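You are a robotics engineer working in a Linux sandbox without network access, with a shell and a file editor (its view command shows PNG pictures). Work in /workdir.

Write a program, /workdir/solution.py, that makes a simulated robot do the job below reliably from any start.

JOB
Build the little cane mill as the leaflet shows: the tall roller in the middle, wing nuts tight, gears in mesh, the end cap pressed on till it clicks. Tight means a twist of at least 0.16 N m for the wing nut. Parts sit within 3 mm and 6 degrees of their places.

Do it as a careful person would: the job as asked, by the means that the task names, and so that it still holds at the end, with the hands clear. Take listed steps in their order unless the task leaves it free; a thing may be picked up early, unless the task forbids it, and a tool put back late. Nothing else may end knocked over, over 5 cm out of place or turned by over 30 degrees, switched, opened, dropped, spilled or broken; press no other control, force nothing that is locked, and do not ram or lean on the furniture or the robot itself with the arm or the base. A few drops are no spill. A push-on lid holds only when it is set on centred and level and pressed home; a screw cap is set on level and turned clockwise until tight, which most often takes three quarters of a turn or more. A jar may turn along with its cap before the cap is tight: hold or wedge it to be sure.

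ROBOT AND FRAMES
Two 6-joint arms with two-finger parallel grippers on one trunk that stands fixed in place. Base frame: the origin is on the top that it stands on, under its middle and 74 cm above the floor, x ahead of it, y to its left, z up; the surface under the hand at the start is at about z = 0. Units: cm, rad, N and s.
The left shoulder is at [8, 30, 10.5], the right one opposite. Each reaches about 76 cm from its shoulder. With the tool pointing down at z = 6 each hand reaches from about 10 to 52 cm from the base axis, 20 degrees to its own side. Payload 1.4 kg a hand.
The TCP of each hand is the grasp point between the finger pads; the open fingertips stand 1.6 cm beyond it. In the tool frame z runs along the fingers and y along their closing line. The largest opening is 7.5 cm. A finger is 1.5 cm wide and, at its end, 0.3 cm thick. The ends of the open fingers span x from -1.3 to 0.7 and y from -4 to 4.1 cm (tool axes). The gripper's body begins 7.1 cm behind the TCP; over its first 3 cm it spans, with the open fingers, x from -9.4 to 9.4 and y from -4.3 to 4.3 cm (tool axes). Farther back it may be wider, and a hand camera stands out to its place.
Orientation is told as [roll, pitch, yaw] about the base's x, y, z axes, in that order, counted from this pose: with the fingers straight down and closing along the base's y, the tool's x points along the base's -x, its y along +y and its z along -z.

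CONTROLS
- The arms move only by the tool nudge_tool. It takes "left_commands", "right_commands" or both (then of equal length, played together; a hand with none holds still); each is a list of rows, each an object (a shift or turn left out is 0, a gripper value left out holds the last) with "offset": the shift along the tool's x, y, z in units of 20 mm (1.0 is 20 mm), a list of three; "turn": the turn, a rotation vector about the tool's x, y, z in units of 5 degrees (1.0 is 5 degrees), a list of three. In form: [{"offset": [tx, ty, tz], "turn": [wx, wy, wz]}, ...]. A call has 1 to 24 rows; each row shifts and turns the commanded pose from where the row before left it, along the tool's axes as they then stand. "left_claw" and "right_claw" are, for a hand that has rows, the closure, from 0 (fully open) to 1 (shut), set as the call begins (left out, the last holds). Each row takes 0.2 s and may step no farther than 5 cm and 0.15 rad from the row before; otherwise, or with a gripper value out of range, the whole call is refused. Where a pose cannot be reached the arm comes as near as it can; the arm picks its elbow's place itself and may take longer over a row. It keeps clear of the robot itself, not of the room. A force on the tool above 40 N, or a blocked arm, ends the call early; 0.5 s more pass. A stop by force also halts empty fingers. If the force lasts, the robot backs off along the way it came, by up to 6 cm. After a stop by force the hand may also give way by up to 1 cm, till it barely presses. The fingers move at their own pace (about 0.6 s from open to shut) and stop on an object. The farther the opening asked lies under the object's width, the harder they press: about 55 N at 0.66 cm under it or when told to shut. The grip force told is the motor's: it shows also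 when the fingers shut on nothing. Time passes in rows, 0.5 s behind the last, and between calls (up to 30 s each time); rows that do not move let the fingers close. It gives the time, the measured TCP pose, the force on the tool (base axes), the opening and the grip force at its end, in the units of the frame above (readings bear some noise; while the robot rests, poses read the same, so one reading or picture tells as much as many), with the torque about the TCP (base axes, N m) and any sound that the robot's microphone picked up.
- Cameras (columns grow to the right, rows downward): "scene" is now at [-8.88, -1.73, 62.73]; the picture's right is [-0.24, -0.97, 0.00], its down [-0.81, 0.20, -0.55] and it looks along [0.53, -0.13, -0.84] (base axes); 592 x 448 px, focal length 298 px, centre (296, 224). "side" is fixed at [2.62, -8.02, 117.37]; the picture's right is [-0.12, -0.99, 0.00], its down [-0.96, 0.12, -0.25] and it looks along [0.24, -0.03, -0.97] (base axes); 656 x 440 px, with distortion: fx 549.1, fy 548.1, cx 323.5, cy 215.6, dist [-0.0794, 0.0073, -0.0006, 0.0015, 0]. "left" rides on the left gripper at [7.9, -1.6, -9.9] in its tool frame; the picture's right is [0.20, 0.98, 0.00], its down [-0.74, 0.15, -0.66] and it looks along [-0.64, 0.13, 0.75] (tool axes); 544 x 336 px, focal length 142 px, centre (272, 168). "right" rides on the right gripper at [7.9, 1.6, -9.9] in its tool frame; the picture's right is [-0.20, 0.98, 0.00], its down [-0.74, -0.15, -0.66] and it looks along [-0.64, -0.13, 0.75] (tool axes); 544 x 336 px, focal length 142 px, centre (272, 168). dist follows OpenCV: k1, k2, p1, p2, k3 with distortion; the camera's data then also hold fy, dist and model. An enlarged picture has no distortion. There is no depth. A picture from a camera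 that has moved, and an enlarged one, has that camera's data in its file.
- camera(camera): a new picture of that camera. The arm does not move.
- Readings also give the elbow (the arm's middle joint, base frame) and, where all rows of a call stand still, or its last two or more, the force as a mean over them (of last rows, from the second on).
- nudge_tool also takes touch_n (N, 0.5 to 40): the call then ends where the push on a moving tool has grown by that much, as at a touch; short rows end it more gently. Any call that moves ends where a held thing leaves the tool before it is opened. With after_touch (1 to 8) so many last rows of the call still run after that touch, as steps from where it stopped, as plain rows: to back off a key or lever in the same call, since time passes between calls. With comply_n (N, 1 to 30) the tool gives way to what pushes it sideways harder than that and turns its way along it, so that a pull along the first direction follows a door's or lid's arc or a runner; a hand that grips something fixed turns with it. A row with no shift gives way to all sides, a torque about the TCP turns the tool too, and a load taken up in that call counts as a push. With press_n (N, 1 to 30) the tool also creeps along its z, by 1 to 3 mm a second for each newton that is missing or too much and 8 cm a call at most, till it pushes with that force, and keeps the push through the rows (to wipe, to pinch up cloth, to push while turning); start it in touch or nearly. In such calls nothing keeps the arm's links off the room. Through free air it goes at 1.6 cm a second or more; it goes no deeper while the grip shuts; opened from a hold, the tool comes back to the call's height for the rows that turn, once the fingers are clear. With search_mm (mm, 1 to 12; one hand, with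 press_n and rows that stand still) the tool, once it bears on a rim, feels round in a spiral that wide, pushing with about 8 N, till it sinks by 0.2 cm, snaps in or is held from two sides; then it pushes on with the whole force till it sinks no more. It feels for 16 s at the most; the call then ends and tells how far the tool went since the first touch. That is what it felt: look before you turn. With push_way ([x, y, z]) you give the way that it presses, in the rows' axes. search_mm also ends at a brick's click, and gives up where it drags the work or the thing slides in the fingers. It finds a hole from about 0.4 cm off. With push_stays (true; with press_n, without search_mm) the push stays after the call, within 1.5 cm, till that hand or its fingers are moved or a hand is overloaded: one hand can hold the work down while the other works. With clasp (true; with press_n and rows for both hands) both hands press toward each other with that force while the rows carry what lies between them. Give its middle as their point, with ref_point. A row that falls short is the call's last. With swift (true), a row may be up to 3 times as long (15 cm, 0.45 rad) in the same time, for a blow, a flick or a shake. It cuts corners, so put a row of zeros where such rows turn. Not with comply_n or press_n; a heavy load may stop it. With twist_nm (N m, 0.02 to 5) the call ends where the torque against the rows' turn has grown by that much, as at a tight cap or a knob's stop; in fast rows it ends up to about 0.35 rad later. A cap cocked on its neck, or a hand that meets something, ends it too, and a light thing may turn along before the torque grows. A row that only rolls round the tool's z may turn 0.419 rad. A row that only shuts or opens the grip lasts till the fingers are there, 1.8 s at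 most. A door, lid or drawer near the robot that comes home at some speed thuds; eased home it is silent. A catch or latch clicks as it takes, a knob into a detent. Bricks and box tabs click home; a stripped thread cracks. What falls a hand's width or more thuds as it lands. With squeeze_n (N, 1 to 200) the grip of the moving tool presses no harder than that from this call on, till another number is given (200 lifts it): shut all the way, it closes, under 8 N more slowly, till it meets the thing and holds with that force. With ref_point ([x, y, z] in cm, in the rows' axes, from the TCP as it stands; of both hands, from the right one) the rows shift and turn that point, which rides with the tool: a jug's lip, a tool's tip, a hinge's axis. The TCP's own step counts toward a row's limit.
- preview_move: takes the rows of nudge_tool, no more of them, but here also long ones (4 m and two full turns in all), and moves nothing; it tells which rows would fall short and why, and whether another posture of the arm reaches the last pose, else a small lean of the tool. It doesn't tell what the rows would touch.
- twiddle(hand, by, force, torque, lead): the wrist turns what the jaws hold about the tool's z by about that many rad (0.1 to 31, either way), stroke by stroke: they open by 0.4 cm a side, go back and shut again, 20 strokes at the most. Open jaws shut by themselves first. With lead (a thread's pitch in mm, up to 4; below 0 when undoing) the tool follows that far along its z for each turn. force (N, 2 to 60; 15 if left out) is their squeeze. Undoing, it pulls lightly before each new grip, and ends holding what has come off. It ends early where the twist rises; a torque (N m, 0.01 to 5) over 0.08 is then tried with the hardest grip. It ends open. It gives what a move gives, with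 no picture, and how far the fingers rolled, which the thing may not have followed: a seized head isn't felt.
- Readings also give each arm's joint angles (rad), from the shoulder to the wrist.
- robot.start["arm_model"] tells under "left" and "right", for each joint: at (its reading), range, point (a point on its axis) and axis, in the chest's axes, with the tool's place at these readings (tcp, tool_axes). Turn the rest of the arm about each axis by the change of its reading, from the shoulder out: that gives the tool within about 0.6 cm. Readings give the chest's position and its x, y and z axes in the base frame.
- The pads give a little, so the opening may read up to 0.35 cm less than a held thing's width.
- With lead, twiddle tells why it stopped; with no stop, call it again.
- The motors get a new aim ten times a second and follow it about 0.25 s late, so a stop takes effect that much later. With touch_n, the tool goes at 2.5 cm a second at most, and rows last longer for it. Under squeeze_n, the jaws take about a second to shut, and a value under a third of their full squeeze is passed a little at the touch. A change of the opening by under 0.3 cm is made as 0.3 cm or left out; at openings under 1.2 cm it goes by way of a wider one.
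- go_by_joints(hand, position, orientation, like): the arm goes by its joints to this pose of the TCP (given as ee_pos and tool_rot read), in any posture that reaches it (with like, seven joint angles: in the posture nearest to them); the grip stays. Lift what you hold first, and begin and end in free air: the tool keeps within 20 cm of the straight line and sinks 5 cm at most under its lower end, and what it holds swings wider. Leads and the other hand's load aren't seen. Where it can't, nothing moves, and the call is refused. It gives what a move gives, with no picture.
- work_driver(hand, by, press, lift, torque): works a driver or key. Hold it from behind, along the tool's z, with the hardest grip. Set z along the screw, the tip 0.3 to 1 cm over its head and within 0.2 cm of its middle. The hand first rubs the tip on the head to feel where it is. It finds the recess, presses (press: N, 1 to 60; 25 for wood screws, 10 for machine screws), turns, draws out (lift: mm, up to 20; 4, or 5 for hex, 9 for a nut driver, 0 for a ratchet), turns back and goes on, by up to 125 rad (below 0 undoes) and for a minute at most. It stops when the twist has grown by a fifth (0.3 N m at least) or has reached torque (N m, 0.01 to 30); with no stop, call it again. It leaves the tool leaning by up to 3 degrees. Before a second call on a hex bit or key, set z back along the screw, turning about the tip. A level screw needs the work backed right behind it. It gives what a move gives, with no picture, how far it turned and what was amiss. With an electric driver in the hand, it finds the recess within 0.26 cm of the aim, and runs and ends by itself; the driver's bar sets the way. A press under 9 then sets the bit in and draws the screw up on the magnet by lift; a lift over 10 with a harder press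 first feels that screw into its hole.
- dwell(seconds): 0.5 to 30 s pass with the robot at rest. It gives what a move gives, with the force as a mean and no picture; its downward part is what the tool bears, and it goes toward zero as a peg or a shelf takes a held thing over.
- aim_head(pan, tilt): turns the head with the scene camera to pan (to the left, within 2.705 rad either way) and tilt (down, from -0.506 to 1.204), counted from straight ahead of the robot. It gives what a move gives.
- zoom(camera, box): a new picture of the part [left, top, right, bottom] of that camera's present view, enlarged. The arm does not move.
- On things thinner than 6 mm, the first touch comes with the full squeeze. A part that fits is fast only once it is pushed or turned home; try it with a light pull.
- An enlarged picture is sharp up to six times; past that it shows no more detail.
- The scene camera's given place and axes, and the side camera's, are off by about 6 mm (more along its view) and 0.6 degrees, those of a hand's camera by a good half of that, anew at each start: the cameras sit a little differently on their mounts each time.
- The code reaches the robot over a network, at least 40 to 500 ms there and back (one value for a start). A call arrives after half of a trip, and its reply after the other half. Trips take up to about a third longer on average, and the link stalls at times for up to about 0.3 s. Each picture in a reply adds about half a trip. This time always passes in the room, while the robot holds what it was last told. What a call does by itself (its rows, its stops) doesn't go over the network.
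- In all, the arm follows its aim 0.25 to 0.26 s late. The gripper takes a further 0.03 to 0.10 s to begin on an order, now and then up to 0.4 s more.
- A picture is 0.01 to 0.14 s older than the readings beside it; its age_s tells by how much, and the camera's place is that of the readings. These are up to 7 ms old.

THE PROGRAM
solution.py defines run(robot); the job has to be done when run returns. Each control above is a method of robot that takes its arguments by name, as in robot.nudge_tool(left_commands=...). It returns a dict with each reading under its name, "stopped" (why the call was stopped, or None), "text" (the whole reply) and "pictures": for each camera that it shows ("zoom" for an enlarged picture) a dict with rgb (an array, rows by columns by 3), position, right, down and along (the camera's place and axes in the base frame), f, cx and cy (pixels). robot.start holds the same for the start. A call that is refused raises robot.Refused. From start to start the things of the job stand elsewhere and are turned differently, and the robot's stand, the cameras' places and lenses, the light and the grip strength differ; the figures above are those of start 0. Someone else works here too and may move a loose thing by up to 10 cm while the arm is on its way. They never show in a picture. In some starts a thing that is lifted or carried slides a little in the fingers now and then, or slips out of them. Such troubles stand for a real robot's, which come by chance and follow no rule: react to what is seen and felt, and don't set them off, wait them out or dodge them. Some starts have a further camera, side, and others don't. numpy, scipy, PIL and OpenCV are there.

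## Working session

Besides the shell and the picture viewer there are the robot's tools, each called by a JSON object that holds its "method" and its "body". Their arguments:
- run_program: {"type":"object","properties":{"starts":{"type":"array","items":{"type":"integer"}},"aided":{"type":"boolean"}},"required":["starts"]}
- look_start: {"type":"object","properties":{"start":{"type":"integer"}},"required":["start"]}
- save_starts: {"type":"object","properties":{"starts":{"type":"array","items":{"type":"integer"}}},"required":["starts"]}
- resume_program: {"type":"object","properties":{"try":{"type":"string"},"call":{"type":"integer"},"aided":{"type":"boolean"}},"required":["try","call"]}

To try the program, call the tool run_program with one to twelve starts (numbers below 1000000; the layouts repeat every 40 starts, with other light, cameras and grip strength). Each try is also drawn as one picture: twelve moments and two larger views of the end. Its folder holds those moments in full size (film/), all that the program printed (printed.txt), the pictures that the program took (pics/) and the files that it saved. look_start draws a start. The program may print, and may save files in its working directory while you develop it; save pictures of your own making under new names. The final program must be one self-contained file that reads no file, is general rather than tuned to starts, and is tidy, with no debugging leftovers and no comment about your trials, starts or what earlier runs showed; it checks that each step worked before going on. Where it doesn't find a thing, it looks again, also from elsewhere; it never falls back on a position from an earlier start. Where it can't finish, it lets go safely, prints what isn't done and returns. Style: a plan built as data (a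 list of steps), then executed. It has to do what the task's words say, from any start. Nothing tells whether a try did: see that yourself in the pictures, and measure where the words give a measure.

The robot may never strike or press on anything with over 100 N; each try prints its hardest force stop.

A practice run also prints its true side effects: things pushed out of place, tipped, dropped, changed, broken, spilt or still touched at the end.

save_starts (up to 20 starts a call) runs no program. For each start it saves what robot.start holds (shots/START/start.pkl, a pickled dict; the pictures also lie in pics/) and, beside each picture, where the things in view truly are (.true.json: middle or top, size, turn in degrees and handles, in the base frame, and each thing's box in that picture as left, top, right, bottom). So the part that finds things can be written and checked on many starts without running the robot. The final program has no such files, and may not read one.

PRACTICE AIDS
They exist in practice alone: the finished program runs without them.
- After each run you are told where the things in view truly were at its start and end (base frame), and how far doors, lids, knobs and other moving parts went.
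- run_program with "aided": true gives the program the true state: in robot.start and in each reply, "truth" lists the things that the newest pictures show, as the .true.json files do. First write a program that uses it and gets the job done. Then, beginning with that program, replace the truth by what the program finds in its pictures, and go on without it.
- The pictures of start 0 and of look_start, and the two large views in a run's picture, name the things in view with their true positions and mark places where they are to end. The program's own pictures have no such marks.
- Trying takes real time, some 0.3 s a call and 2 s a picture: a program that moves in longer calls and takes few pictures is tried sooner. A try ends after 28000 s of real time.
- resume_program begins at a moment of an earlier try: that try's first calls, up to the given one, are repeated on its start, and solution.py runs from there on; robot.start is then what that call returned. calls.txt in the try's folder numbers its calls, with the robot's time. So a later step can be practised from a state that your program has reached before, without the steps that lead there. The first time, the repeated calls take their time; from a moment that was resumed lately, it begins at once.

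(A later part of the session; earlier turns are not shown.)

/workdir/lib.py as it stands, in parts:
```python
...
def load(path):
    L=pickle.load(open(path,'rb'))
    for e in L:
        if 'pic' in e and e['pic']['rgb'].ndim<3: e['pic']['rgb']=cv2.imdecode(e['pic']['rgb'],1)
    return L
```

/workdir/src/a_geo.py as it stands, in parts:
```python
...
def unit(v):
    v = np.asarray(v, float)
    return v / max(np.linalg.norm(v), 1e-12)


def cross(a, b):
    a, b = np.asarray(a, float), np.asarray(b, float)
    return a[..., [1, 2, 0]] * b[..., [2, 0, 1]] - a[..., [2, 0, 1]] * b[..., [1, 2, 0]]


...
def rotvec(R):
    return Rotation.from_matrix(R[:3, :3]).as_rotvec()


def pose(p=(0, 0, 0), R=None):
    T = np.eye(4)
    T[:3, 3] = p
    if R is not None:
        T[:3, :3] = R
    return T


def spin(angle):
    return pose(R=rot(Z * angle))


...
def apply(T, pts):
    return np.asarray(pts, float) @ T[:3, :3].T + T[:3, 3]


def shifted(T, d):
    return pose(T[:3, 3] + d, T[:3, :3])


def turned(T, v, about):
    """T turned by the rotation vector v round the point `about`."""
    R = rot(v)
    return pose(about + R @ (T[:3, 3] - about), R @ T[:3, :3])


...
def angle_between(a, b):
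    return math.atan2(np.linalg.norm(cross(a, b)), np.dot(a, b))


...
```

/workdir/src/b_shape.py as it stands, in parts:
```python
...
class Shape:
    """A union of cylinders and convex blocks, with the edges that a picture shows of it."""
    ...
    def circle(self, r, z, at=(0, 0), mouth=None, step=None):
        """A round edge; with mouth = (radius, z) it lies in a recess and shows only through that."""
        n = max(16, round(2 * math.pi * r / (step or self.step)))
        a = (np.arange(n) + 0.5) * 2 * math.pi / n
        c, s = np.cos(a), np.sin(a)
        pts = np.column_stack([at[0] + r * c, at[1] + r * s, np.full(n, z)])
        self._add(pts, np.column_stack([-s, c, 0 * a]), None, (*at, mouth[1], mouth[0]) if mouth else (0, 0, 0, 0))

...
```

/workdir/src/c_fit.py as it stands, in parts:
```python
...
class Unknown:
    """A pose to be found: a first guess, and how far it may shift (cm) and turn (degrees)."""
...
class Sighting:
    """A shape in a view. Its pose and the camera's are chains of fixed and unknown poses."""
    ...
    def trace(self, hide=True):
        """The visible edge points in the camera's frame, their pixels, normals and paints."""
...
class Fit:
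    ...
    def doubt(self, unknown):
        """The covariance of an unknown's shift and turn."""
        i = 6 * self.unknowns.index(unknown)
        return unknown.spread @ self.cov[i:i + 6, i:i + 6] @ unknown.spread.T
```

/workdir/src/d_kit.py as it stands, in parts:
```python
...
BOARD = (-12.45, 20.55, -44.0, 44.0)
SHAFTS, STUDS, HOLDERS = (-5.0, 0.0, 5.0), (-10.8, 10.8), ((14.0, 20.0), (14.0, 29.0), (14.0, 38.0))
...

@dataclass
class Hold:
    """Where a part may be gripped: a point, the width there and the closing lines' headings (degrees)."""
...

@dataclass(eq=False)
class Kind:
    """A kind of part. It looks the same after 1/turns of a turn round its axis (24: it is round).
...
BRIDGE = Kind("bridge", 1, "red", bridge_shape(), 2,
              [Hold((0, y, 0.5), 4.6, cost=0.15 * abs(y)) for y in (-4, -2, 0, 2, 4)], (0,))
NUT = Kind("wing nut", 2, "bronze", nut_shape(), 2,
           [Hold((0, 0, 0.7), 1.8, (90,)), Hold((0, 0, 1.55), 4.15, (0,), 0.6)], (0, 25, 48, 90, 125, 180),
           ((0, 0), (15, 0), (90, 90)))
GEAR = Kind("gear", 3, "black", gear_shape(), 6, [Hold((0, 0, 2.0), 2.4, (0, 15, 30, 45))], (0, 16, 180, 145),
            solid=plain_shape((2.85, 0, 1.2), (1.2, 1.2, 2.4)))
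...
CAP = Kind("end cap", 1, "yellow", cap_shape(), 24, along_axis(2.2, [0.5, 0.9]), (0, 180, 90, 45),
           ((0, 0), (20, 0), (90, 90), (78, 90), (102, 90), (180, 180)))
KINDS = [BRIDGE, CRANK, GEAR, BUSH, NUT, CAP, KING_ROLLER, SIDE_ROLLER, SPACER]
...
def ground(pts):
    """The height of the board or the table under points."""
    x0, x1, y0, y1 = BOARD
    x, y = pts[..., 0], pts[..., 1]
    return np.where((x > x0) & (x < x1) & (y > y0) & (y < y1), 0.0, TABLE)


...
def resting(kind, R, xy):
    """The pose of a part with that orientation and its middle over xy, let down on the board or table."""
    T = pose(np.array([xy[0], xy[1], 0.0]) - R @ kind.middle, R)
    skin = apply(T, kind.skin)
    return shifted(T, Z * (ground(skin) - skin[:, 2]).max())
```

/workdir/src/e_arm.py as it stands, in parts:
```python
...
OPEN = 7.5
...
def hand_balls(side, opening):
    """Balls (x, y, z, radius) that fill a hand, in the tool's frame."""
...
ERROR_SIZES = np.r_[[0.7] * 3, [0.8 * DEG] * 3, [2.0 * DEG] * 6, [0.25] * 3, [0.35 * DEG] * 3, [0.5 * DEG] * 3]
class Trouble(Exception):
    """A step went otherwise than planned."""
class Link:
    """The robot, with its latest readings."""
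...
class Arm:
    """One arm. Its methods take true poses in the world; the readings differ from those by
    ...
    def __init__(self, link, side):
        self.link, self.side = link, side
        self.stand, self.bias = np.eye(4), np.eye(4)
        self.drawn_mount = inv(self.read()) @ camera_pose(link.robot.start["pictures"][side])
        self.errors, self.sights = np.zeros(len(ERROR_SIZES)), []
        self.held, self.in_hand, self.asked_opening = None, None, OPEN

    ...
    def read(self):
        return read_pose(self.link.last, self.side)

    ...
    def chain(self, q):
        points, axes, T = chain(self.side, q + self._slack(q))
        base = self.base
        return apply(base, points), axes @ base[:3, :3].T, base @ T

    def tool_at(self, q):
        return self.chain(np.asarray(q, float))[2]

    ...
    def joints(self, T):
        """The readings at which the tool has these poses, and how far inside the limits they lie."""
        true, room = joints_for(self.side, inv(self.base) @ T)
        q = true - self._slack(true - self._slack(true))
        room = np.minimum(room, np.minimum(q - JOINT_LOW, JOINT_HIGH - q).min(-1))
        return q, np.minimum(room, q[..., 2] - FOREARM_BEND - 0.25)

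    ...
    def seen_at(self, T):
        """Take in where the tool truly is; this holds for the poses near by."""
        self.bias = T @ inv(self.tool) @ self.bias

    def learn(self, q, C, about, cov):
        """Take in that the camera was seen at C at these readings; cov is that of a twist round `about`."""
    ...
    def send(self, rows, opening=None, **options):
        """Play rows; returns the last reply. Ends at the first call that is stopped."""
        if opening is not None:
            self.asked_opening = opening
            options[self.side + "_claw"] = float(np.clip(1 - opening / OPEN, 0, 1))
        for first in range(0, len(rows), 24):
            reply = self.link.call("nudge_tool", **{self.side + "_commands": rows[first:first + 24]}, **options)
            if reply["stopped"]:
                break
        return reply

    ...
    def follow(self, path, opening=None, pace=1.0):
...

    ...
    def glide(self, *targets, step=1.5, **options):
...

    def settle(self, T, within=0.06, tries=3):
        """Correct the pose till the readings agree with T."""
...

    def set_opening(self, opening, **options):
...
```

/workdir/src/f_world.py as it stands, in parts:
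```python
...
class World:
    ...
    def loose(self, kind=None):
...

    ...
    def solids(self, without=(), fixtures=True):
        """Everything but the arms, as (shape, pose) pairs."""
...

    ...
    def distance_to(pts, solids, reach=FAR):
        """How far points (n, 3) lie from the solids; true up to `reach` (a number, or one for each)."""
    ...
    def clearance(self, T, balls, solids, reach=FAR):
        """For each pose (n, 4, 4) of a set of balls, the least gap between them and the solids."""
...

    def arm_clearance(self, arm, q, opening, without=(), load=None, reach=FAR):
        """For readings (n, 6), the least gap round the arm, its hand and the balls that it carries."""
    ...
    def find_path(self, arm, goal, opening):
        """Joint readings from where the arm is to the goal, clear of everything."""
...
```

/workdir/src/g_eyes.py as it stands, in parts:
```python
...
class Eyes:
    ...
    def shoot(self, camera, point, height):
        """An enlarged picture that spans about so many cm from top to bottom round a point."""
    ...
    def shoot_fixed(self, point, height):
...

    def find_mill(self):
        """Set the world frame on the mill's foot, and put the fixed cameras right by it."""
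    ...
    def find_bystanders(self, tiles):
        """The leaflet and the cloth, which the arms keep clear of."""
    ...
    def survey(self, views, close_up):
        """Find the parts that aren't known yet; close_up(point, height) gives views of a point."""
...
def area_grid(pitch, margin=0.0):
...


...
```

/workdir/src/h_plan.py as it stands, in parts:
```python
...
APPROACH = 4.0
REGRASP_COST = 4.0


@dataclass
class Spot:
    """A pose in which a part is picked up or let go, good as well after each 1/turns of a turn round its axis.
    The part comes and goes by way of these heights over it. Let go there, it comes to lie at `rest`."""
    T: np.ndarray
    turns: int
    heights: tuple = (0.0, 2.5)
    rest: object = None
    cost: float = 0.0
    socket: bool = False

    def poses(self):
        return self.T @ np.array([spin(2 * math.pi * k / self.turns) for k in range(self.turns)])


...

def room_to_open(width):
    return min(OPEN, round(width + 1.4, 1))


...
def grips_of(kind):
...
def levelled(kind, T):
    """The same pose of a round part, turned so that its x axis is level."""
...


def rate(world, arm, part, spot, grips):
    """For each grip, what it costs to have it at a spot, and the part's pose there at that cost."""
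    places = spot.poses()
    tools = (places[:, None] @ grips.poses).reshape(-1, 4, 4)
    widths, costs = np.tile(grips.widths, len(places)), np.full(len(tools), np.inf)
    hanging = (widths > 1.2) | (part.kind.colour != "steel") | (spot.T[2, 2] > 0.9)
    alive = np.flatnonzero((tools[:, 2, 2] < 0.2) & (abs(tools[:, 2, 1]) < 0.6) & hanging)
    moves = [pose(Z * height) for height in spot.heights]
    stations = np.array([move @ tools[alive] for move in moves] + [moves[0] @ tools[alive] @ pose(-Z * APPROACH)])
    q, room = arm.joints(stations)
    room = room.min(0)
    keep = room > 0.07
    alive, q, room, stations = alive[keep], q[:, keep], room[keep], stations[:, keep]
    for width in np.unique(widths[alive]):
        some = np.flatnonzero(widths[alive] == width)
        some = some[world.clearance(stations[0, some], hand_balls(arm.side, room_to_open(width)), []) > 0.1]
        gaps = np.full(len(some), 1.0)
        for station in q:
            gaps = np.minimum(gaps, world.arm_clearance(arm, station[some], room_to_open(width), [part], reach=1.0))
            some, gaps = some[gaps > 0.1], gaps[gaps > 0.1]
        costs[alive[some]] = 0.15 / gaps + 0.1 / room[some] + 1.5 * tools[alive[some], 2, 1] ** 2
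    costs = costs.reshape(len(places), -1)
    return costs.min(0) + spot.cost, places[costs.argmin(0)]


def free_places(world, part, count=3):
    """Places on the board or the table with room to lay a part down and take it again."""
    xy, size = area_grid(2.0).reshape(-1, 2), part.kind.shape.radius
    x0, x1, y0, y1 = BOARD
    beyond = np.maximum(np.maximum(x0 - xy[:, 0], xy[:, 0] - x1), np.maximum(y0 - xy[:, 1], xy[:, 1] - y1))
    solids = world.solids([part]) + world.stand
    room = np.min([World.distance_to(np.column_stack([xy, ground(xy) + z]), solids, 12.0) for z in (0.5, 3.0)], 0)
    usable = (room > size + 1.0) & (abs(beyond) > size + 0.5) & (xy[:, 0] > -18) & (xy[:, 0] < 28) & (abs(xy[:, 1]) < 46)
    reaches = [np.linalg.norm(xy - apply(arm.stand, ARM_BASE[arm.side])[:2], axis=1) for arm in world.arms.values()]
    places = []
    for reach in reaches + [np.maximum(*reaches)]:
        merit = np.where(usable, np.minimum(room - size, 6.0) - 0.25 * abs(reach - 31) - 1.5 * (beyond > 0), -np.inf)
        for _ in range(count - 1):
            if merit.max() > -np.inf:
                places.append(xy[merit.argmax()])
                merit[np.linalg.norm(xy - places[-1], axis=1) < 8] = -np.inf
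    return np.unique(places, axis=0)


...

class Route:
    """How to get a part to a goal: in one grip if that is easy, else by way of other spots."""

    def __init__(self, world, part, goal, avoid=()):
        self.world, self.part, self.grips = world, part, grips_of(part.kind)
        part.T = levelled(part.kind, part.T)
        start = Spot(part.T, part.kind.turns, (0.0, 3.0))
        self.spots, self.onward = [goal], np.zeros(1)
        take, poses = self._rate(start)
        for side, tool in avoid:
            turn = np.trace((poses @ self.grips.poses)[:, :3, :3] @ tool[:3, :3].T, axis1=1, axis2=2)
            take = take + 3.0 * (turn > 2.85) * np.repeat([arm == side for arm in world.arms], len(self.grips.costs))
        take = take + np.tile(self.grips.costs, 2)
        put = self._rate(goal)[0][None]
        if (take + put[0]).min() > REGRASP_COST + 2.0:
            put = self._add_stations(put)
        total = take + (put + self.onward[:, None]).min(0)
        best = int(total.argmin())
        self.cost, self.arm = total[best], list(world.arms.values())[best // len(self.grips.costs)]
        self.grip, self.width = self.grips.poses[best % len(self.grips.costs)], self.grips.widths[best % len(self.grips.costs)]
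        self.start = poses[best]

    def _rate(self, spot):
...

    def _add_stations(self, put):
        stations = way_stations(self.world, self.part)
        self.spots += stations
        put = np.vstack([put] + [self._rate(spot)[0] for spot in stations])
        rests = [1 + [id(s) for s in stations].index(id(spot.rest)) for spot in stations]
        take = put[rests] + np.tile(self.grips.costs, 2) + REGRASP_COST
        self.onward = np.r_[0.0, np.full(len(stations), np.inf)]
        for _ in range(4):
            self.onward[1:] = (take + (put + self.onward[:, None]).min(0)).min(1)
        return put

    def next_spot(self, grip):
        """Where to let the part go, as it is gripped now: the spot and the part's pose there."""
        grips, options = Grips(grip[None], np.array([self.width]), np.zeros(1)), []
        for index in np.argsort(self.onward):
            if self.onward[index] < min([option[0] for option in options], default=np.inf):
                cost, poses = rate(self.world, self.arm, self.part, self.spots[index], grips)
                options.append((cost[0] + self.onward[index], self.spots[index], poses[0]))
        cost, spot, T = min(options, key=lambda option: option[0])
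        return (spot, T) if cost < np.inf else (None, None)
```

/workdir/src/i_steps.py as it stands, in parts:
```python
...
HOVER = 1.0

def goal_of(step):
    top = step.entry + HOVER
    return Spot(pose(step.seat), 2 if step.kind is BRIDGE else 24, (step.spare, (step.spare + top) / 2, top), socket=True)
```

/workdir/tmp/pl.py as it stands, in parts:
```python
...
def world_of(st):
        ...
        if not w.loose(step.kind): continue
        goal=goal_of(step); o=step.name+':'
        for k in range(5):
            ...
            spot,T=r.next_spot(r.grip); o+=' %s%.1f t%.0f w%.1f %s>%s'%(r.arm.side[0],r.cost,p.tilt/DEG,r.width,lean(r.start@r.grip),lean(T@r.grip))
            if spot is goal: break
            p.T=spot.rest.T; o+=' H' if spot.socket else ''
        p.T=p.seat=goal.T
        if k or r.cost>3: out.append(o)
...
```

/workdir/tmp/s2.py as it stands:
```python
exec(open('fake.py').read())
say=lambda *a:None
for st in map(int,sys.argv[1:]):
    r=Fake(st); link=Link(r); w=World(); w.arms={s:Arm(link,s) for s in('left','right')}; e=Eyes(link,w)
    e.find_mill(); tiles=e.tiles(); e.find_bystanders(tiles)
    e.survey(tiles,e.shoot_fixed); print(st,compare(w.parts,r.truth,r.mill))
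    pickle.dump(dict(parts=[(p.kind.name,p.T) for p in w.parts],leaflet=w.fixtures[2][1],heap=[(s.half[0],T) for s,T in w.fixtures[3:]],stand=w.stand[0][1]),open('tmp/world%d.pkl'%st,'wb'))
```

```bash
cd /workdir && cat > tmp/pl2.py <<'E'
__name__='x'; exec(open('tmp/pl.py').read())
def why(w,p,spot,side):
    g=grips_of(p.kind); arm=w.arms[side]; places=spot.poses(); tools=(places[:,None]@g.poses).reshape(-1,4,4); n=len(g.costs)
    th=np.tile(np.degrees(np.arctan2(-g.poses[:,2,0],-g.poses[:,2,2])).round(),len(places)); W=np.tile(g.widths,len(places))
    al=np.flatnonzero((tools[:,2,2]<.2)&(abs(tools[:,2,1])<.6))
    def show(tag): print('   ',side,tag,len(al),{float(x):(th[al][W[al]==x].min(),th[al][W[al]==x].max(),int(abs(th[al][W[al]==x]).min())) for x in np.unique(W[al])}.__repr__().replace('np.float64',''))
    S=[pose(Z*h)@tools for h in spot.heights]+[pose(Z*spot.heights[0])@tools@pose(-Z*APPROACH)]
    for k,T in enumerate(S): al=al[arm.joints(T[al])[1]>.07]
    show('ik')
    for tag,sol in [('ground',[])]+[('fix%d'%i,[f]) for i,f in enumerate(w.fixtures)]+[('parts',w.solids([p],False)),('self',None)]:
        n0=len(al)
        for T in S:
            gp=np.zeros(len(al))
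            for x in np.unique(W[al]):
                m=W[al]==x; gp[m]=w.clearance(T[al[m]],hand_balls(side,room_to_open(x)),sol) if sol is not None else w.arm_clearance(arm,arm.joints(T[al[m]])[0],room_to_open(x),[p])
            al=al[gp>.1]
        if len(al)<n0: show(tag)
def seat_before(w,name):
    for s in PLAN:
        if s.name==name: return s
        if w.loose(s.kind): p=w.loose(s.kind)[0]; p.T=p.seat=pose(s.seat)
if len(sys.argv)>1:
  for st,name in zip(sys.argv[1::2],sys.argv[2::2]):
    w=world_of(int(st)); s=seat_before(w,name)
    for p in w.loose(s.kind):
        p.T=levelled(p.kind,p.T); print(st,name,p.middle,'axis',p.T[:3,2])
        for side in w.arms: why(w,p,Spot(p.T,p.kind.turns,(0,3)),side)
    print(' goal')
    for side in w.arms: why(w,p,goal_of(s),side)
E
python3 tmp/pl2.py 56 'tall roller' 53 bridge 74 'right wing nut'
```

```text
56 tall roller [30.67  36.073  1.164] axis [ 1.    -0.006  0.001]
    left ik 438 {1.1: ((130.0), (140.0), 130), 4.65: ((110.0), (170.0), 110)}
    left ground 129 {1.1: ((130.0), (140.0), 130), 4.65: ((110.0), (140.0), 110)}
    left fix1 113 {1.1: ((130.0), (140.0), 130), 4.65: ((110.0), (130.0), 110)}
    left parts 93 {1.1: ((130.0), (140.0), 130), 4.65: ((110.0), (130.0), 110)}
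    right ik 0 {}
 goal
    left ik 1592 {1.1: ((-80.0), (90.0), 20), 4.65: ((-80.0), (90.0), 20)}
    left ground 1335 {1.1: ((-80.0), (90.0), 20), 4.65: ((-80.0), (80.0), 20)}
    left fix0 938 {1.1: ((-80.0), (90.0), 20), 4.65: ((-70.0), (80.0), 20)}
    right ik 1646 {1.1: ((-80.0), (90.0), 10), 4.65: ((-80.0), (90.0), 20)}
    right ground 1405 {1.1: ((-80.0), (90.0), 10), 4.65: ((-80.0), (80.0), 20)}
    right fix0 1002 {1.1: ((-80.0), (90.0), 10), 4.65: ((-70.0), (80.0), 20)}
53 bridge [14.976 -0.014  1.343] axis [-0.005  0.002  1.   ]
    left ik 26 {4.6: ((55.0), (70.0), 55)}
    left ground 0 {}
    right ik 462 {4.6: ((-35.0), (55.0), 0)}
    right ground 335 {4.6: ((-35.0), (50.0), 0)}
 goal
    left ik 42 {4.6: ((45.0), (70.0), 45)}
    left fix0 30 {4.6: ((45.0), (65.0), 45)}
    right ik 14 {4.6: ((-30.0), (40.0), 20)}
    right fix0 11 {4.6: ((-30.0), (35.0), 20)}
    right parts 0 {}
74 right wing nut [-14.382 -13.503  -0.247] axis [-0.015  0.006  1.   ]
    left ik 128 {1.8: ((15.0), (90.0), 15), 4.15: ((15.0), (90.0), 15)}
    left ground 0 {}
    right ik 252 {1.8: ((-100.0), (35.0), 0), 4.15: ((-75.0), (20.0), 0)}
    right ground 0 {}
 goal
    left ik 893 {1.8: ((-80.0), (100.0), 30), 4.15: ((-80.0), (100.0), 30)}
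    left ground 890 {1.8: ((-80.0), (95.0), 30), 4.15: ((-80.0), (100.0), 30)}
    left fix0 833 {1.8: ((-80.0), (95.0), 30), 4.15: ((-80.0), (100.0), 30)}
    left parts 576 {1.8: ((-75.0), (95.0), 30), 4.15: ((-80.0), (95.0), 30)}
    left self 572 {1.8: ((-75.0), (95.0), 30), 4.15: ((-80.0), (95.0), 30)}
    right ik 1075 {1.8: ((-80.0), (85.0), 10), 4.15: ((-80.0), (85.0), 10)}
    right parts 1045 {1.8: ((-75.0), (85.0), 10), 4.15: ((-80.0), (85.0), 10)}
    right self 989 {1.8: ((-75.0), (85.0), 10), 4.15: ((-80.0), (85.0), 10)}
```

```bash
cd /workdir && python3 - <<'E'
p='src/h_plan.py'; s=open(p).read()
s=s.replace('''    The part comes and goes by way of these heights over it. Let go there, it comes to lie at `rest`."""''','''    Its way from there is told as (height, turn) pairs. Let go there, it comes to lie at `rest`."""''')
s=s.replace("heights: tuple = (0.0, 2.5)","way: tuple = ((0.0, 0.0), (3.0, 0.0))")
s=s.replace('''def room_to_open(width):
    return min(OPEN, round(width + 1.4, 1))
''','''def station(T, height, turn=0.0):
    return pose(Z * height) @ T @ spin(turn)
''')
s=s.replace("REGRASP_COST = 4.0\n","REGRASP_COST = 4.0\nLEAST_PLAY = 0.6\n")
a=s.index("    moves = [pose(Z * height)"); b=s.index("    q, room = arm.joints(stations)")
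s=s[:a]+'''    stations = [(station(places, *point)[:, None] @ grips.poses).reshape(-1, 4, 4)[alive] for point in spot.way]
    stations = np.array(stations + [stations[0] @ pose(-Z * APPROACH)])
'''+s[b:]
s=s.replace("        some = np.flatnonzero(widths[alive] == width)\n","        some, opening = np.flatnonzero(widths[alive] == width), round(width + LEAST_PLAY, 1)\n").replace("room_to_open(width)","opening")
s=s.replace("for station in q:","for at in q:").replace("station[some]","at[some]")
a=s.index("def free_places"); b=s.index("class Route")
s=s[:a]+'''def free_places(world, part):
    """Places on the board or the table with room to lay a part down and take it again."""
    xy, solids = area_grid(2.0).reshape(-1, 2), world.solids([part]) + world.stand
    x0, x1, y0, y1 = BOARD
    beyond = np.maximum(np.maximum(x0 - xy[:, 0], xy[:, 0] - x1), np.maximum(y0 - xy[:, 1], xy[:, 1] - y1))
    room = np.min([World.distance_to(np.column_stack([xy, ground(xy) + z]), solids, 10.0) for z in (0.5, 3.0)], 0)
    usable = (room > 3.2) & (abs(beyond) > 3.5) & (xy[:, 0] > -19) & (xy[:, 0] < 28) & (abs(xy[:, 1]) < 46)
    reaches = [np.linalg.norm(xy - apply(arm.stand, ARM_BASE[arm.side])[:2], axis=1) for arm in world.arms.values()]
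    places = []
    for reach in reaches + [np.maximum(*reaches)]:
        merit = np.minimum(room, 5.0 + part.kind.shape.radius / 2) - 0.2 * abs(reach - 30) - 1.0 * (beyond > 0)
        merit[~usable] = -np.inf
        for _ in range(3):
            if merit.max() > -np.inf:
                places.append(xy[merit.argmax()])
                merit[np.linalg.norm(xy - places[-1], axis=1) < 8] = -np.inf
    return np.unique(places, axis=0)


def way_stations(world, part):
    """Spots where a part can be let go to be taken anew."""
    kind, spots, solids = part.kind, [], world.solids([part]) + world.stand
    for xy in free_places(world, part):
        rests = {}
        for bearing, (let_go, rest) in itertools.product(range(0, 360, 30), kind.lays):
            on_end = let_go % 180 == 0
            if on_end and bearing >= (360 // kind.turns if kind.turns < 6 else 1):
                continue
            T = resting(kind, rot(Z * bearing * DEG) @ rot(X * let_go * DEG), xy)
            skin = apply(T, kind.skin)
            low = skin[:, 2] < skin[:, 2].min() + 0.5
            if np.ptp(ground(skin[low])) > 0 or skin[:, 2].min() > ground(xy) + 0.05 or World.distance_to(skin, solids).min() < 0.9:
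                continue
            spot = Spot(T, kind.turns if on_end else 2, cost=0.04 * abs(let_go - rest) + 0.5 * (rest % 180 > 0))
            key = (rest, bearing if rest % 180 or on_end else 0)
            spot.rest = rests.setdefault(key, spot) if let_go == rest else rests.get(key)
            if spot.rest:
                spots.append(spot)
    if kind.colour == "steel":
        for xy in HOLDERS:
            if World.distance_to(np.array([(*xy, 5.0)]), world.solids([part], False), 9.0)[0] > 2.8:
                spots.append(Spot(pose((*xy, 0.1)), 24, socket=True, cost=0.5))
                spots[-1].rest = spots[-1]
    return spots


'''+s[b:]
s=s.replace("@dataclass\nclass Spot","@dataclass(eq=False)\nclass Spot")
s=s.replace("def __init__(self, world, part, goal, avoid=()):","def __init__(self, world, part, goals, avoid=()):")
s=s.replace("start = Spot(part.T, part.kind.turns, (0.0, 3.0))","start = Spot(part.T, part.kind.turns)")
s=s.replace("self.spots, self.onward = [goal], np.zeros(1)","self.spots, self.onward = list(goals), np.zeros(len(goals))")
s=s.replace('''        put = self._rate(goal)[0][None]
        if (take + put[0]).min() > REGRASP_COST + 2.0:''','''        put = np.array([self._rate(goal)[0] for goal in goals])
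        if take.min() < np.inf and (take + put).min() > REGRASP_COST + 2.0:''')
a=s.index("        stations = way_stations"); b=s.index("    def next_spot")
s=s[:a]+'''        goals, stations = len(self.spots), way_stations(self.world, self.part)
        self.spots += stations
        put = np.vstack([put] + [self._rate(spot)[0] for spot in stations])
        take = put[[self.spots.index(spot.rest) for spot in stations]] + np.tile(self.grips.costs, 2) + REGRASP_COST
        self.onward = np.r_[self.onward, np.full(len(stations), np.inf)]
        for _ in range(4):
            self.onward[goals:] = (take + (put + self.onward[:, None]).min(0)).min(1)
        return put

'''+s[b:]
s=s.replace("a part to a goal: in one","a part to one of some goals: in one")
open(p,'w').write(s)
p='src/i_steps.py'; s=open(p).read()
a=s.index("def goal_of")
s=s[:a]+'''def goals_of(step):
    """The seat of a step, with the ways by which a part may come to it."""
    seat, low, top = pose(step.seat), step.spare, step.entry + HOVER
    if step.kind is BRIDGE:
        return [Spot(seat, 2, ((low, 0), (3.6, 0), (3.6, turn * DEG), (top, turn * DEG)), socket=True, cost=abs(turn) / 30)
                for turn in range(-60, 61, 15)]
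    if step.kind is GEAR:
        return [Spot(seat, 24, ((low, 0), (1.4, -0.3), (1.4, 0.3), (top, -0.3), (top, 0.3)), socket=True)]
    return [Spot(seat, 24, ((low, 0), ((low + top) / 2, 0), (top, 0)), socket=True)]
'''
open(p,'w').write(s)
p='src/d_kit.py'; s=open(p).read()
s=s.replace("[Hold((0, 0, 0.7), 1.8, (90,)), Hold((0, 0, 1.55), 4.15, (0,), 0.6)]","[Hold((0, 0, 0.7), 1.8, (90,)), Hold((0, 0, 1.55), 4.15, (0,), 0.6), Hold((1.6, 0, 1.5), 0.35, (90, 270), 0.5)]")
s=s.replace("for y in (-4, -2, 0, 2, 4)]","for y in (-4, -2.5, -1, 1, 2.5, 4)]")
s=s.replace("((0, 0), (20, 0), (90, 90), (78, 90)","((0, 0), (20, 0), (90, 90), (78, 90)")
open(p,'w').write(s)
E
sed -i 's/goal=goal_of(step)/goal=goals_of(step)/; s/if spot is goal: break/if spot in goal: o+=" sw%.0f"%(spot.way[-1][1]\/DEG) if p.kind is BRIDGE else ""; break/; s/p.T=p.seat=goal.T/p.T=p.seat=goal[0].T/' tmp/pl.py
export OMP_NUM_THREADS=1 OPENBLAS_NUM_THREADS=1; python3 tmp/pl.py 44 45 46 51 53 > tmp/o1.txt 2>&1 & python3 tmp/pl.py 56 58 65 74 78 > tmp/o2.txt 2>&1; wait; cat tmp/o1.txt tmp/o2.txt | cut -c1-250
```

```text
44 [33. -3.] 55s
  left bush: l9.9 t179 w1.8 30t>48b r2.1 t72 w2.8 42b>30t
  tall roller: l8.5 t89 w4.7 52b>50b r1.0 t90 w4.7 40b>50t
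45 [ 33. -12.] 60s
  left roller: l8.2 t100 w4.7 30b>40b l2.5 t90 w4.7 10t>80b
  left wing nut: r10.5 t126 w4.2 1b>35t r2.1 t90 w4.2 0t>90b
  end cap: r8.2 t176 w2.2 26t>48b l1.2 t90 w2.2 0t>90b
46 [ 33. -21.] 36s
  tall roller: FAIL [20. 10.  2.] t90
  left wing nut: r10.6 t127 w4.2 2t>35b l1.9 t90 w4.2 0t>90b
51 [ 33. -12.] 45s
  left bush: l10.3 t179 w1.8 29t>48b r2.2 t72 w2.8 42b>30t
  left wing nut: FAIL [-14. -17.  -0.] t4
53 [ 33. -22.] 14s
  left wing nut: FAIL [-16. -23.  -0.] t93
56 [33. -2.] 33s
  tall roller: l6.6 t90 w4.7 30b>30b r0.8 t90 w4.7 40b>50t
  left roller: l6.6 t90 w4.7 40b>50t H l0.8 t0 w1.1 50b>50b
58 [33. -2.] 46s
  left bush: l10.1 t180 w1.8 30t>48b r2.0 t72 w2.8 42b>30t
  tall roller: FAIL [25. 26.  1.] t102
  left wing nut: r3.5 t3 w0.3 27b>25b
65 [ 32. -22.] 12s
  
74 [28. -7.] 11s
  
78 [ 33. -22.] 20s
  tall roller: r6.4 t101 w4.7 39b>50b l0.7 t90 w4.7 30t>60b
  right roller: l9.0 t90 w4.7 30b>30b r3.1 t90 w4.7 20t>70b
  left roller: FAIL [29. 13.  1.] t90
```

```bash
cd /workdir && cat > src/j_hands.py <<'E'


# ---------------------------------------------------------------- picking up and putting down

PARKED = {"left": [(1.9, -0.1, 1.75, 0.95, 0, 0), (1.0, -0.5, 1.2, 1.2, 0, 0)],
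          "right": [(-2.35, 0.2, 1.55, 0.9, 0, 0), (-1.2, -0.5, 1.2, 1.2, 0, 0)]}


class Hands:
    """What the arms can do with any part."""

    def __init__(self, robot):
        self.link, self.world = Link(robot), World()
        self.world.arms = {side: Arm(self.link, side) for side in ("left", "right")}
        self.eyes = Eyes(self.link, self.world)

    # ---- getting about

    def clear_the_view(self):
        """Raise both hands from where they start and swing them aside."""
        for arm in self.world.arms.values():
            T = arm.tool
            outward = unit((T[:3, 3] - ARM_BASE[arm.side]) * (1, 1, 0))
            arm.glide(shifted(turned(T, cross(outward, Z) * 25 * DEG, T[:3, 3]), Z * 10), step=3.0)
            arm.follow([arm.q, np.array(PARKED[arm.side][0])], OPEN)

    def park(self, arm, which=0):
        goal = np.array(PARKED[arm.side][which])
        if abs(arm.q - goal).max() > 0.1:
            arm.follow(self.world.find_path(arm, goal, arm.opening))
            arm.bias = np.eye(4)

    def travel(self, arm, T, opening=None):
        for other in self.world.arms.values():
            if other is not arm and not other.held:
                self.park(other)
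        if gap(arm.tool, T)[0] > 8:
            arm.bias = np.eye(4)
        q, room = arm.joints(T)
        if room < 0:
            raise Trouble(f"the {arm.side} arm doesn't reach there")
        path = self.world.find_path(arm, q, opening or arm.opening)
        arm.follow(path, opening, 0.7 if arm.held else 1.0)
        arm.settle(T, 0.25, 1)

    # ---- looking

    def scenery(self, without=()):
        seated = [(p.kind.shape, p.T) for p in self.world.parts if p.seat is not None and p not in without]
        return [(FOOT_SHAPE, np.eye(4)), (BOARD_SHAPE, np.eye(4))] + seated

    def calibrate(self, arm):
        """Look at the mill from several postures, to learn where the hand truly is."""
        q = np.random.default_rng(2).uniform([-1.4, -0.6, 0.6, -0.3, -0.8, -1.7], [1.4, 1.3, 2.4, 1.4, 0.8, 1.7], (30000, 6))
        tools = arm.tool_at(q)
        mill = np.linalg.inv(tools @ arm.mount)[:, :3] @ np.array([0, 0, 3.0, 1])
        far = np.linalg.norm(mill, axis=1)
        good = (far > 20) & (far < 36) & (abs(mill[:, 0]) < 0.7 * mill[:, 2]) & (tools[:, 2, 2] < -0.45)
        good &= (mill[:, 1] < -0.05 * mill[:, 2]) & (mill[:, 1] > -0.75 * mill[:, 2])
        q = q[good][:600]
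        gaps = self.world.arm_clearance(arm, q, OPEN, reach=9.0)
        visited, seen = [], 0
        for _ in range(11):
            spread = [1.2, 0.8, 0.6, 0.5, 0.4, 0.3][seen]
            choice = q[gaps >= min(3.0 + 4.0 * spread, np.sort(gaps)[-12])]
            novelty = [np.linalg.norm((choice - v) * [2, 1.5, 1.5, 1.5, 1.5, 0.7], axis=1) for v in visited]
            merit = np.min(novelty, 0) if visited else -np.linalg.norm(choice - np.median(choice, 0), axis=1)
            visited.append(choice[merit.argmax()])
            self.travel(arm, arm.tool_at(visited[-1]))
            view, wrist = self.eyes.shoot(arm.side, 3.0 * Z, 30.0), arm.chain(arm.q)[0][4]
            for wider in (1.0, 1.8):
                camera = Unknown(view.C, wider * spread, 3.3 * wider * spread, about=wrist)
                fit = Fit([Sighting(view, shape, [T], [camera], self.world.solids(fixtures=False))
                           for shape, T in self.scenery()], [camera]).run((1.0, 0.7, 0.4, 0.2, 0.05, 0.0, 0.0))
                say("cal", arm.side, "%.2f" % fit.support[0], fit.counts, camera.T[:3, 3] - view.C[:3, 3], "%.2f" % (gap(camera.T, view.C)[1] / DEG))  # DEV
                show("cal", fit)  # DEV
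                if fit.support[0] > 0.4 and fit.counts[0] > 150:
                    arm.learn(arm.q, camera.T, wrist, fit.doubt(camera))
                    seen += 1
                    break
            if seen == 6:
                say("errors", arm.errors / ERROR_SIZES)  # DEV
                return
        raise Trouble(f"the {arm.side} hand's camera doesn't make out the mill")

    def sight_loose(self, arm, part):
        """Look at a part from over it, and put right both its pose and the hand's."""
        kind, covers = part.kind, self.world.covers([part])
        size = 2 * min(kind.shape.radius, 6.5) + 3
        near, far = self.eyes.shoot(arm.side, part.middle, size), self.eyes.shoot_fixed(part.middle, 2 * kind.shape.radius + 4)
        place = Unknown(part.T, 0.15, min(3.0, 10 / kind.shape.radius), about=part.middle)
        tool, cameras = Unknown(arm.tool, 0.35, 0.4), [Unknown(view.C, 0.05, 0.001) for view in far]
        close = Sighting(near, kind.shape, [place], [tool, arm.mount], covers)
        distant = [Sighting(view, kind.shape, [place], [camera], covers) for view, camera in zip(far, cameras)]
        Fit(distant, [place]).run((1.0, 0.2, 0.0))
        Fit([close], [tool]).run((1.3, 0.6, 0.2))
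        fit = Fit([close] + distant, [place, tool] + cameras).run((0.3, 0.1, 0.0, 0.0))
        say("sight", kind.name, np.round(fit.support, 2), fit.counts, "part", place.T[:3, 3] - part.T[:3, 3], "tool", tool.T[:3, 3] - arm.tool[:3, 3])  # DEV
        show("sight", fit)  # DEV
        if fit.support[0] < 0.25 and fit.score < 0.3:
            self.world.parts.remove(part)
            raise Trouble(f"the {kind.name} is no longer where it was")
        part.T = place.T
        arm.seen_at(tool.T)

    def sight_held(self, arm, target=None, loose=(), doubt=1.0):
        """Look at the held part, and near the target at the mill; put right the grip and the hand's pose.
        Returns where the given (shape, pose) pairs, which sit loosely in the mill, truly are."""
        part, kind = arm.held, arm.held.kind
        T, size = arm.tool @ arm.in_hand, min(kind.shape.radius, 6.0)
        point = T[:3, 3] if target is not None else apply(T, kind.middle)
        views = [self.eyes.shoot(arm.side, point, 6.0 if target is not None else 2 * size + 3)]
        if target is not None:
            views += [self.eyes.shoot(arm.side, (point + apply(T, kind.middle)) / 2, 12 + 2 * size)]
        views += self.eyes.shoot_fixed(apply(T, kind.middle), 2 * kind.shape.radius + 8)
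        tool = Unknown(arm.tool, 0.25 * doubt, 0.4 * doubt)
        grip = Unknown(arm.in_hand, 0.15 * doubt, 3.0 * doubt, about=(0, 0, 0.5))
        fixed = {view: Unknown(view.C, 0.04, 0.001) for view in views if view.camera != arm.side}
        eyes = {view: [fixed[view]] if view in fixed else [tool, arm.mount] for view in views}
        wobbly = [Unknown(W, [0.03, 0.03, 0.02], [1.0, 1.0, 2.0]) for _, W in loose]
        scenery = [(shape, [W]) for shape, W in self.scenery() if not any(W is other for _, other in loose)]
        scenery += [(shape, [W]) for (shape, _), W in zip(loose, wobbly)]
        covers = self.world.covers()
        around = [Sighting(view, shape, links, eyes[view], [c for c in covers if c[0] is not shape or c[1] is not
                                                            getattr(links[0], "guess", links[0])] + [(kind.solid, T)], 300)
                  for view in views for shape, links in scenery if target is not None]
        around = [s for s in around if len(s.trace()[1]) > 15]
        held = [Sighting(view, kind.shape, [tool, grip], eyes[view], covers) for view in views]
        if any(s.view not in fixed for s in around):
            Fit([s for s in around if s.view not in fixed], [tool]).run((1.0, 0.4, 0.1))
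        Fit([s for s in held if s.view not in fixed], [grip]).run((1.0, 0.4, 0.1))
        fit = Fit(held + around, [tool, grip, *fixed.values(), *wobbly]).run((0.15, 0.0, 0.0))
        say("held", kind.name, np.round(fit.support[:len(held)], 2), fit.counts[:len(held)], "all %.2f" % fit.score, "grip", (grip.T @ pose(kind.middle) - arm.in_hand @ pose(kind.middle))[:3, 3], "%.1f" % (angle_between(grip.T[:3, 2], arm.in_hand[:3, 2]) / DEG), "tool", tool.T[:3, 3] - arm.tool[:3, 3], "%.1f" % (gap(tool.T, arm.tool)[1] / DEG), "sd", np.sqrt(np.diag(fit.doubt(tool)))[:3])  # DEV
        show("held", fit)  # DEV
        arm.in_hand = grip.T
        arm.seen_at(tool.T)
        part.T = arm.tool @ arm.in_hand
        return [W.T for W in wobbly]

    # ---- taking and letting go

    def widest(self, arm, T, width, part):
        """How far the fingers can open round a part, with the tool at T."""
        q = arm.joints(np.array([T, T @ pose(-Z * APPROACH / 2)]))[0]
        openings = [min(OPEN, round(width + play, 1)) for play in (1.8, 1.4, 1.0, LEAST_PLAY)]
        gaps = [self.world.arm_clearance(arm, q, opening, [part], reach=0.5).min() for opening in openings]
        return next(opening for opening, room in zip(openings, gaps) if room > min(0.3, gaps[-1] - 0.03))

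    def pick_up(self, route):
        arm, part = route.arm, route.part
        part.T = route.start
        opening = self.widest(arm, part.T @ route.grip, route.width, part)
        self.travel(arm, part.T @ route.grip @ pose(-Z * APPROACH), opening)
        self.sight_loose(arm, part)
        T = part.T @ route.grip
        arm.glide(T @ pose(-Z * 2.5))
        arm.settle(T @ pose(-Z * 2.5), 0.1, 2)
        reply = arm.glide(T, step=0.6, touch_n=12)
        arm.settle(T, 0.08, 2)
        say("at grip", reply["stopped"], (inv(T) @ arm.tool)[:3, 3], "open %.2f/%.2f" % (arm.opening, opening), reply[arm.side + "_ft_force"])  # DEV
        reply = arm.set_opening(0.0)
        say("gripped %.2f of %.2f" % (arm.opening, route.width), reply[arm.side + "_gripper_force"], reply[arm.side + "_ft_force"])  # DEV
        if not -0.45 < arm.opening - route.width < 0.25:
            arm.set_opening(opening)
            arm.glide(T @ pose(-Z * APPROACH))
            raise Trouble(f"the grip on the {part.kind.name} missed")
        arm.held, arm.in_hand, arm.held_width = part, inv(route.grip), arm.opening
        reply = arm.glide(shifted(arm.tool, Z * 1.0), shifted(arm.tool, Z * 3.2), step=0.8)
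        say("lifted", reply[arm.side + "_ft_force"], "%.2f" % arm.opening)  # DEV
        self.check_grip(arm)

    def check_grip(self, arm):
        if arm.opening < arm.held_width - 0.25:
            part, arm.held = arm.held, None
            self.world.parts.remove(part)
            raise Trouble(f"the {part.kind.name} slipped out of the fingers")

    def let_go(self, arm):
        part, T = arm.held, arm.tool
        part.T, arm.held = T @ arm.in_hand, None
        arm.set_opening(self.widest(arm, T, arm.held_width + 0.15, part))
        arm.glide(T @ pose(-Z * APPROACH), step=1.0)

    def move_part(self, arm, *poses, **options):
        reply = arm.glide(*[T @ inv(arm.in_hand) for T in poses], **options)
        arm.held.T = arm.tool @ arm.in_hand
        return reply

    def line_up(self, arm, seat, entry, loose=(), aim=None):
        """Bring the held part straight over a seat, till its end is about to enter. Returns the seat as it was seen."""
        for look in range(6):
            seen = self.sight_held(arm, seat, loose, 1.0 if look == 0 else 0.5)
            self.check_grip(arm)
            T, seat = arm.held.T, aim(seen) if aim else seat
            if arm.held.kind.turns == 24:
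                seat = seat @ spin(rotvec(inv(seat) @ T)[2])
            off = inv(seat) @ T
            aside, askew = math.hypot(*off[:2, 3]), gap(off, np.eye(4))[1]
            say("  off", off[:3, 3] - Z * entry, rotvec(off) / DEG)  # DEV
            goal = seat @ pose(Z * (entry + 0.3))
            if aside < 0.07 and askew < 1.0 * DEG and off[2, 3] < entry + 0.5:
                break
            self.move_part(arm, goal, step=0.5)
            arm.settle(goal @ inv(arm.in_hand), 0.05, 3)
            say("  settled", (inv(goal) @ arm.tool @ arm.in_hand)[:3, 3])  # DEV
            if look and aside < 0.15 and askew < 1.5 * DEG:
                break
        return seat

    def lower(self, arm, seat, push=7.0):
        """Let the held part down toward its seat till it meets something. Returns how far short of it that is."""
        reply = self.move_part(arm, seat @ pose(-Z * 0.15), step=0.35, touch_n=push)
        off = (inv(seat) @ arm.held.T)[:3, 3]
        say("lowered", reply["stopped"], off, reply[arm.side + "_ft_force"])  # DEV
        return off[2]
E
cat > src/k_build.py <<'E'


# ---------------------------------------------------------------- building the mill


class Builder(Hands):
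    def get_ready(self):
        self.clear_the_view()
        self.eyes.find_mill()
        tiles = self.eyes.tiles()
        self.eyes.find_bystanders(tiles)
        self.eyes.survey(tiles, self.eyes.shoot_fixed)
        checkpoint(self, "surveyed")  # DEV
        for arm in self.world.arms.values():
            self.calibrate(arm)

    def fetch(self, step):
        """Get a part for the step into a hand, gripped so that it can go to its seat."""
        goals = goals_of(step)
        for _ in range(5):
            routes = [Route(self.world, part, goals) for part in self.world.loose(step.kind)]
            route = min(routes, key=lambda r: r.cost, default=None)
            if route is None or route.cost == np.inf:
                raise Trouble(f"no {step.kind.name} can be reached")
            arm = route.arm
            say("route", step.name, arm.side, "%.1f" % route.cost, route.part.middle, "w %.1f" % route.width, "lean %.0f" % (angle_between((route.start @ route.grip)[:3, 2], -Z) / DEG), route.grip[:3, 3])  # DEV
            self.pick_up(route)
            self.sight_held(arm)
            spot, T = route.next_spot(inv(arm.in_hand))
            if spot is None:
                spot, T = route.next_spot(route.grip)
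            self.travel(arm, station(T, *spot.way[-1]) @ inv(arm.in_hand))
            self.check_grip(arm)
            if spot in goals:
                return arm, spot, T
            if spot.socket:
                T = self.line_up(arm, T, 2.0)
            self.lower(arm, T)
            part = arm.held
            self.let_go(arm)
            part.T = spot.rest.T
        raise Trouble(f"the {step.kind.name} can't be gripped the right way")

    def slip_on(self, step):
        arm, spot, seat = self.fetch(step)
        checkpoint(self, "over", step, arm.side, seat)  # DEV
        seat = self.line_up(arm, seat, step.entry)
        short = self.lower(arm, seat)
        part = arm.held
        self.let_go(arm)
        part.T = part.seat = seat
        step.part = part

    def build(self):
        for step in PLAN:
            if step.part is None:
                checkpoint(self, "step", step)  # DEV
                getattr(self, step.skill)(step)


def run(robot):
    builder = Builder(robot)
    builder.get_ready()
    builder.build()
E
python3 - <<'E'
p='/workdir/src/e_arm.py'; s=open(p).read()
s=s.replace("self.held, self.in_hand, self.asked_opening = None, None, OPEN","self.held, self.in_hand, self.held_width = None, None, 0.0")
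s=s.replace("            self.asked_opening = opening\n","")
open(p,'w').write(s)
E
cat > harness.py <<'E'

# ======== dev harness
import os, pickle, sys, time, traceback, io
np.set_printoptions(precision=2, suppress=True, linewidth=200)
_D = dict(n=0, t0=time.time(), img=0, robot=None)
def say(*a):
    with open('log.txt', 'a') as f: print('%4d %4.0f' % (_D['n'], time.time() - _D['t0']), *a, file=f)
def show(tag, fit):
    os.makedirs('dbg', exist_ok=True); views = []
    for s in fit.sightings:
        if s.view not in views: views.append(s.view)
    ims = []
    for v in views:
        im = v.rgb[..., ::-1].copy()
        for s in fit.sightings:
            if s.view is v:
                for p in s.trace()[1]: cv2.circle(im, tuple((p * 16).astype(int)), 9, (0, 255, 0), -1, cv2.LINE_AA, 4)
        ims.append(cv2.copyMakeBorder(im, 0, 448 - im.shape[0], 0, 0, 0))
    cv2.imwrite('dbg/%04d_%s.jpg' % (_D['n'], tag), np.hstack(ims), [1, 90])
_NAMED = lambda: {**{'K' + k.name: k for k in KINDS}, **{'S' + s.name: s for s in PLAN}, **{n: v for n, v in globals().items() if n.endswith('_SHAPE') or isinstance(v, type) and v.__module__ == Shape.__module__}}
class _P(pickle.Pickler):
    def persistent_id(s, o):
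        if isinstance(o, _Robot): return 'robot'
        return s.names.get(id(o))
class _U(pickle.Unpickler):
    def persistent_load(s, n): return _D['robot'] if n == 'robot' else _NAMED()[n]
def checkpoint(b, tag, *args):
    os.makedirs('ck', exist_ok=True)
    with open('ck/%04d.pkl' % _D['n'], 'wb') as f:
        p = _P(f); p.names = {id(v): n for n, v in _NAMED().items()}; p.dump((b, tag, args, [s.part for s in PLAN]))
    say('CK', tag, *[a.name for a in args if isinstance(a, Step)])
def restore(path):
    b, tag, args, parts = _U(open(path, 'rb')).load()
    for s, p in zip(PLAN, parts): s.part = p
    b.link.last = _D['robot'].start; _D['n'] = int(os.path.basename(path)[:4])
    return b, args
class _Robot:
    def __init__(s, r): s.r, s.start, s.Refused = r, r.start, r.Refused
    def __getattr__(s, name):
        f = getattr(s.r, name)
        def call(**k):
            r = f(**k); _D['n'] += 1; _D['last'] = r
            if r.get('truth'): _D['truth'] = r['truth']
            if name not in ('zoom', 'camera'):
                with open('moves.txt', 'a') as o: print(_D['n'], name, {a: (len(v) if 'commands' in a else v) for a, v in k.items()}, '|', r['text'][:400].split('time_s')[0].replace('\n', ' '), {a: v for a, v in r.items() if 'sound' in a or 'hear' in a}, file=o)
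            return r
        return call
_run = run
def run(robot):
    _D['robot'] = robot = _Robot(robot); _D['t0'] = time.time()
    try: experiment(robot)
    except Exception: say(traceback.format_exc())
    say('END')
def experiment(robot): _run(robot)
E
cat > build.py <<'E'
import glob,sys,re
src=''.join(open(f).read() for f in sorted(glob.glob('/workdir/src/*.py')))
if sys.argv[1]=='final': src=''.join(l for l in src.splitlines(True) if not l.rstrip().endswith('# DEV'))
else:
    src+=open('/workdir/harness.py').read()
    if len(sys.argv)>2: src+=open(sys.argv[2]).read()
open('/workdir/solution.py','w').write(src); compile(src,'s','exec'); print(len(src.splitlines()),'lines')
E
sed -i 's|^\(                say("  ", points\[0\].*\)$|\1  # DEV|' src/g_eyes.py; python3 build.py dev
```

```text
2104 lines
```

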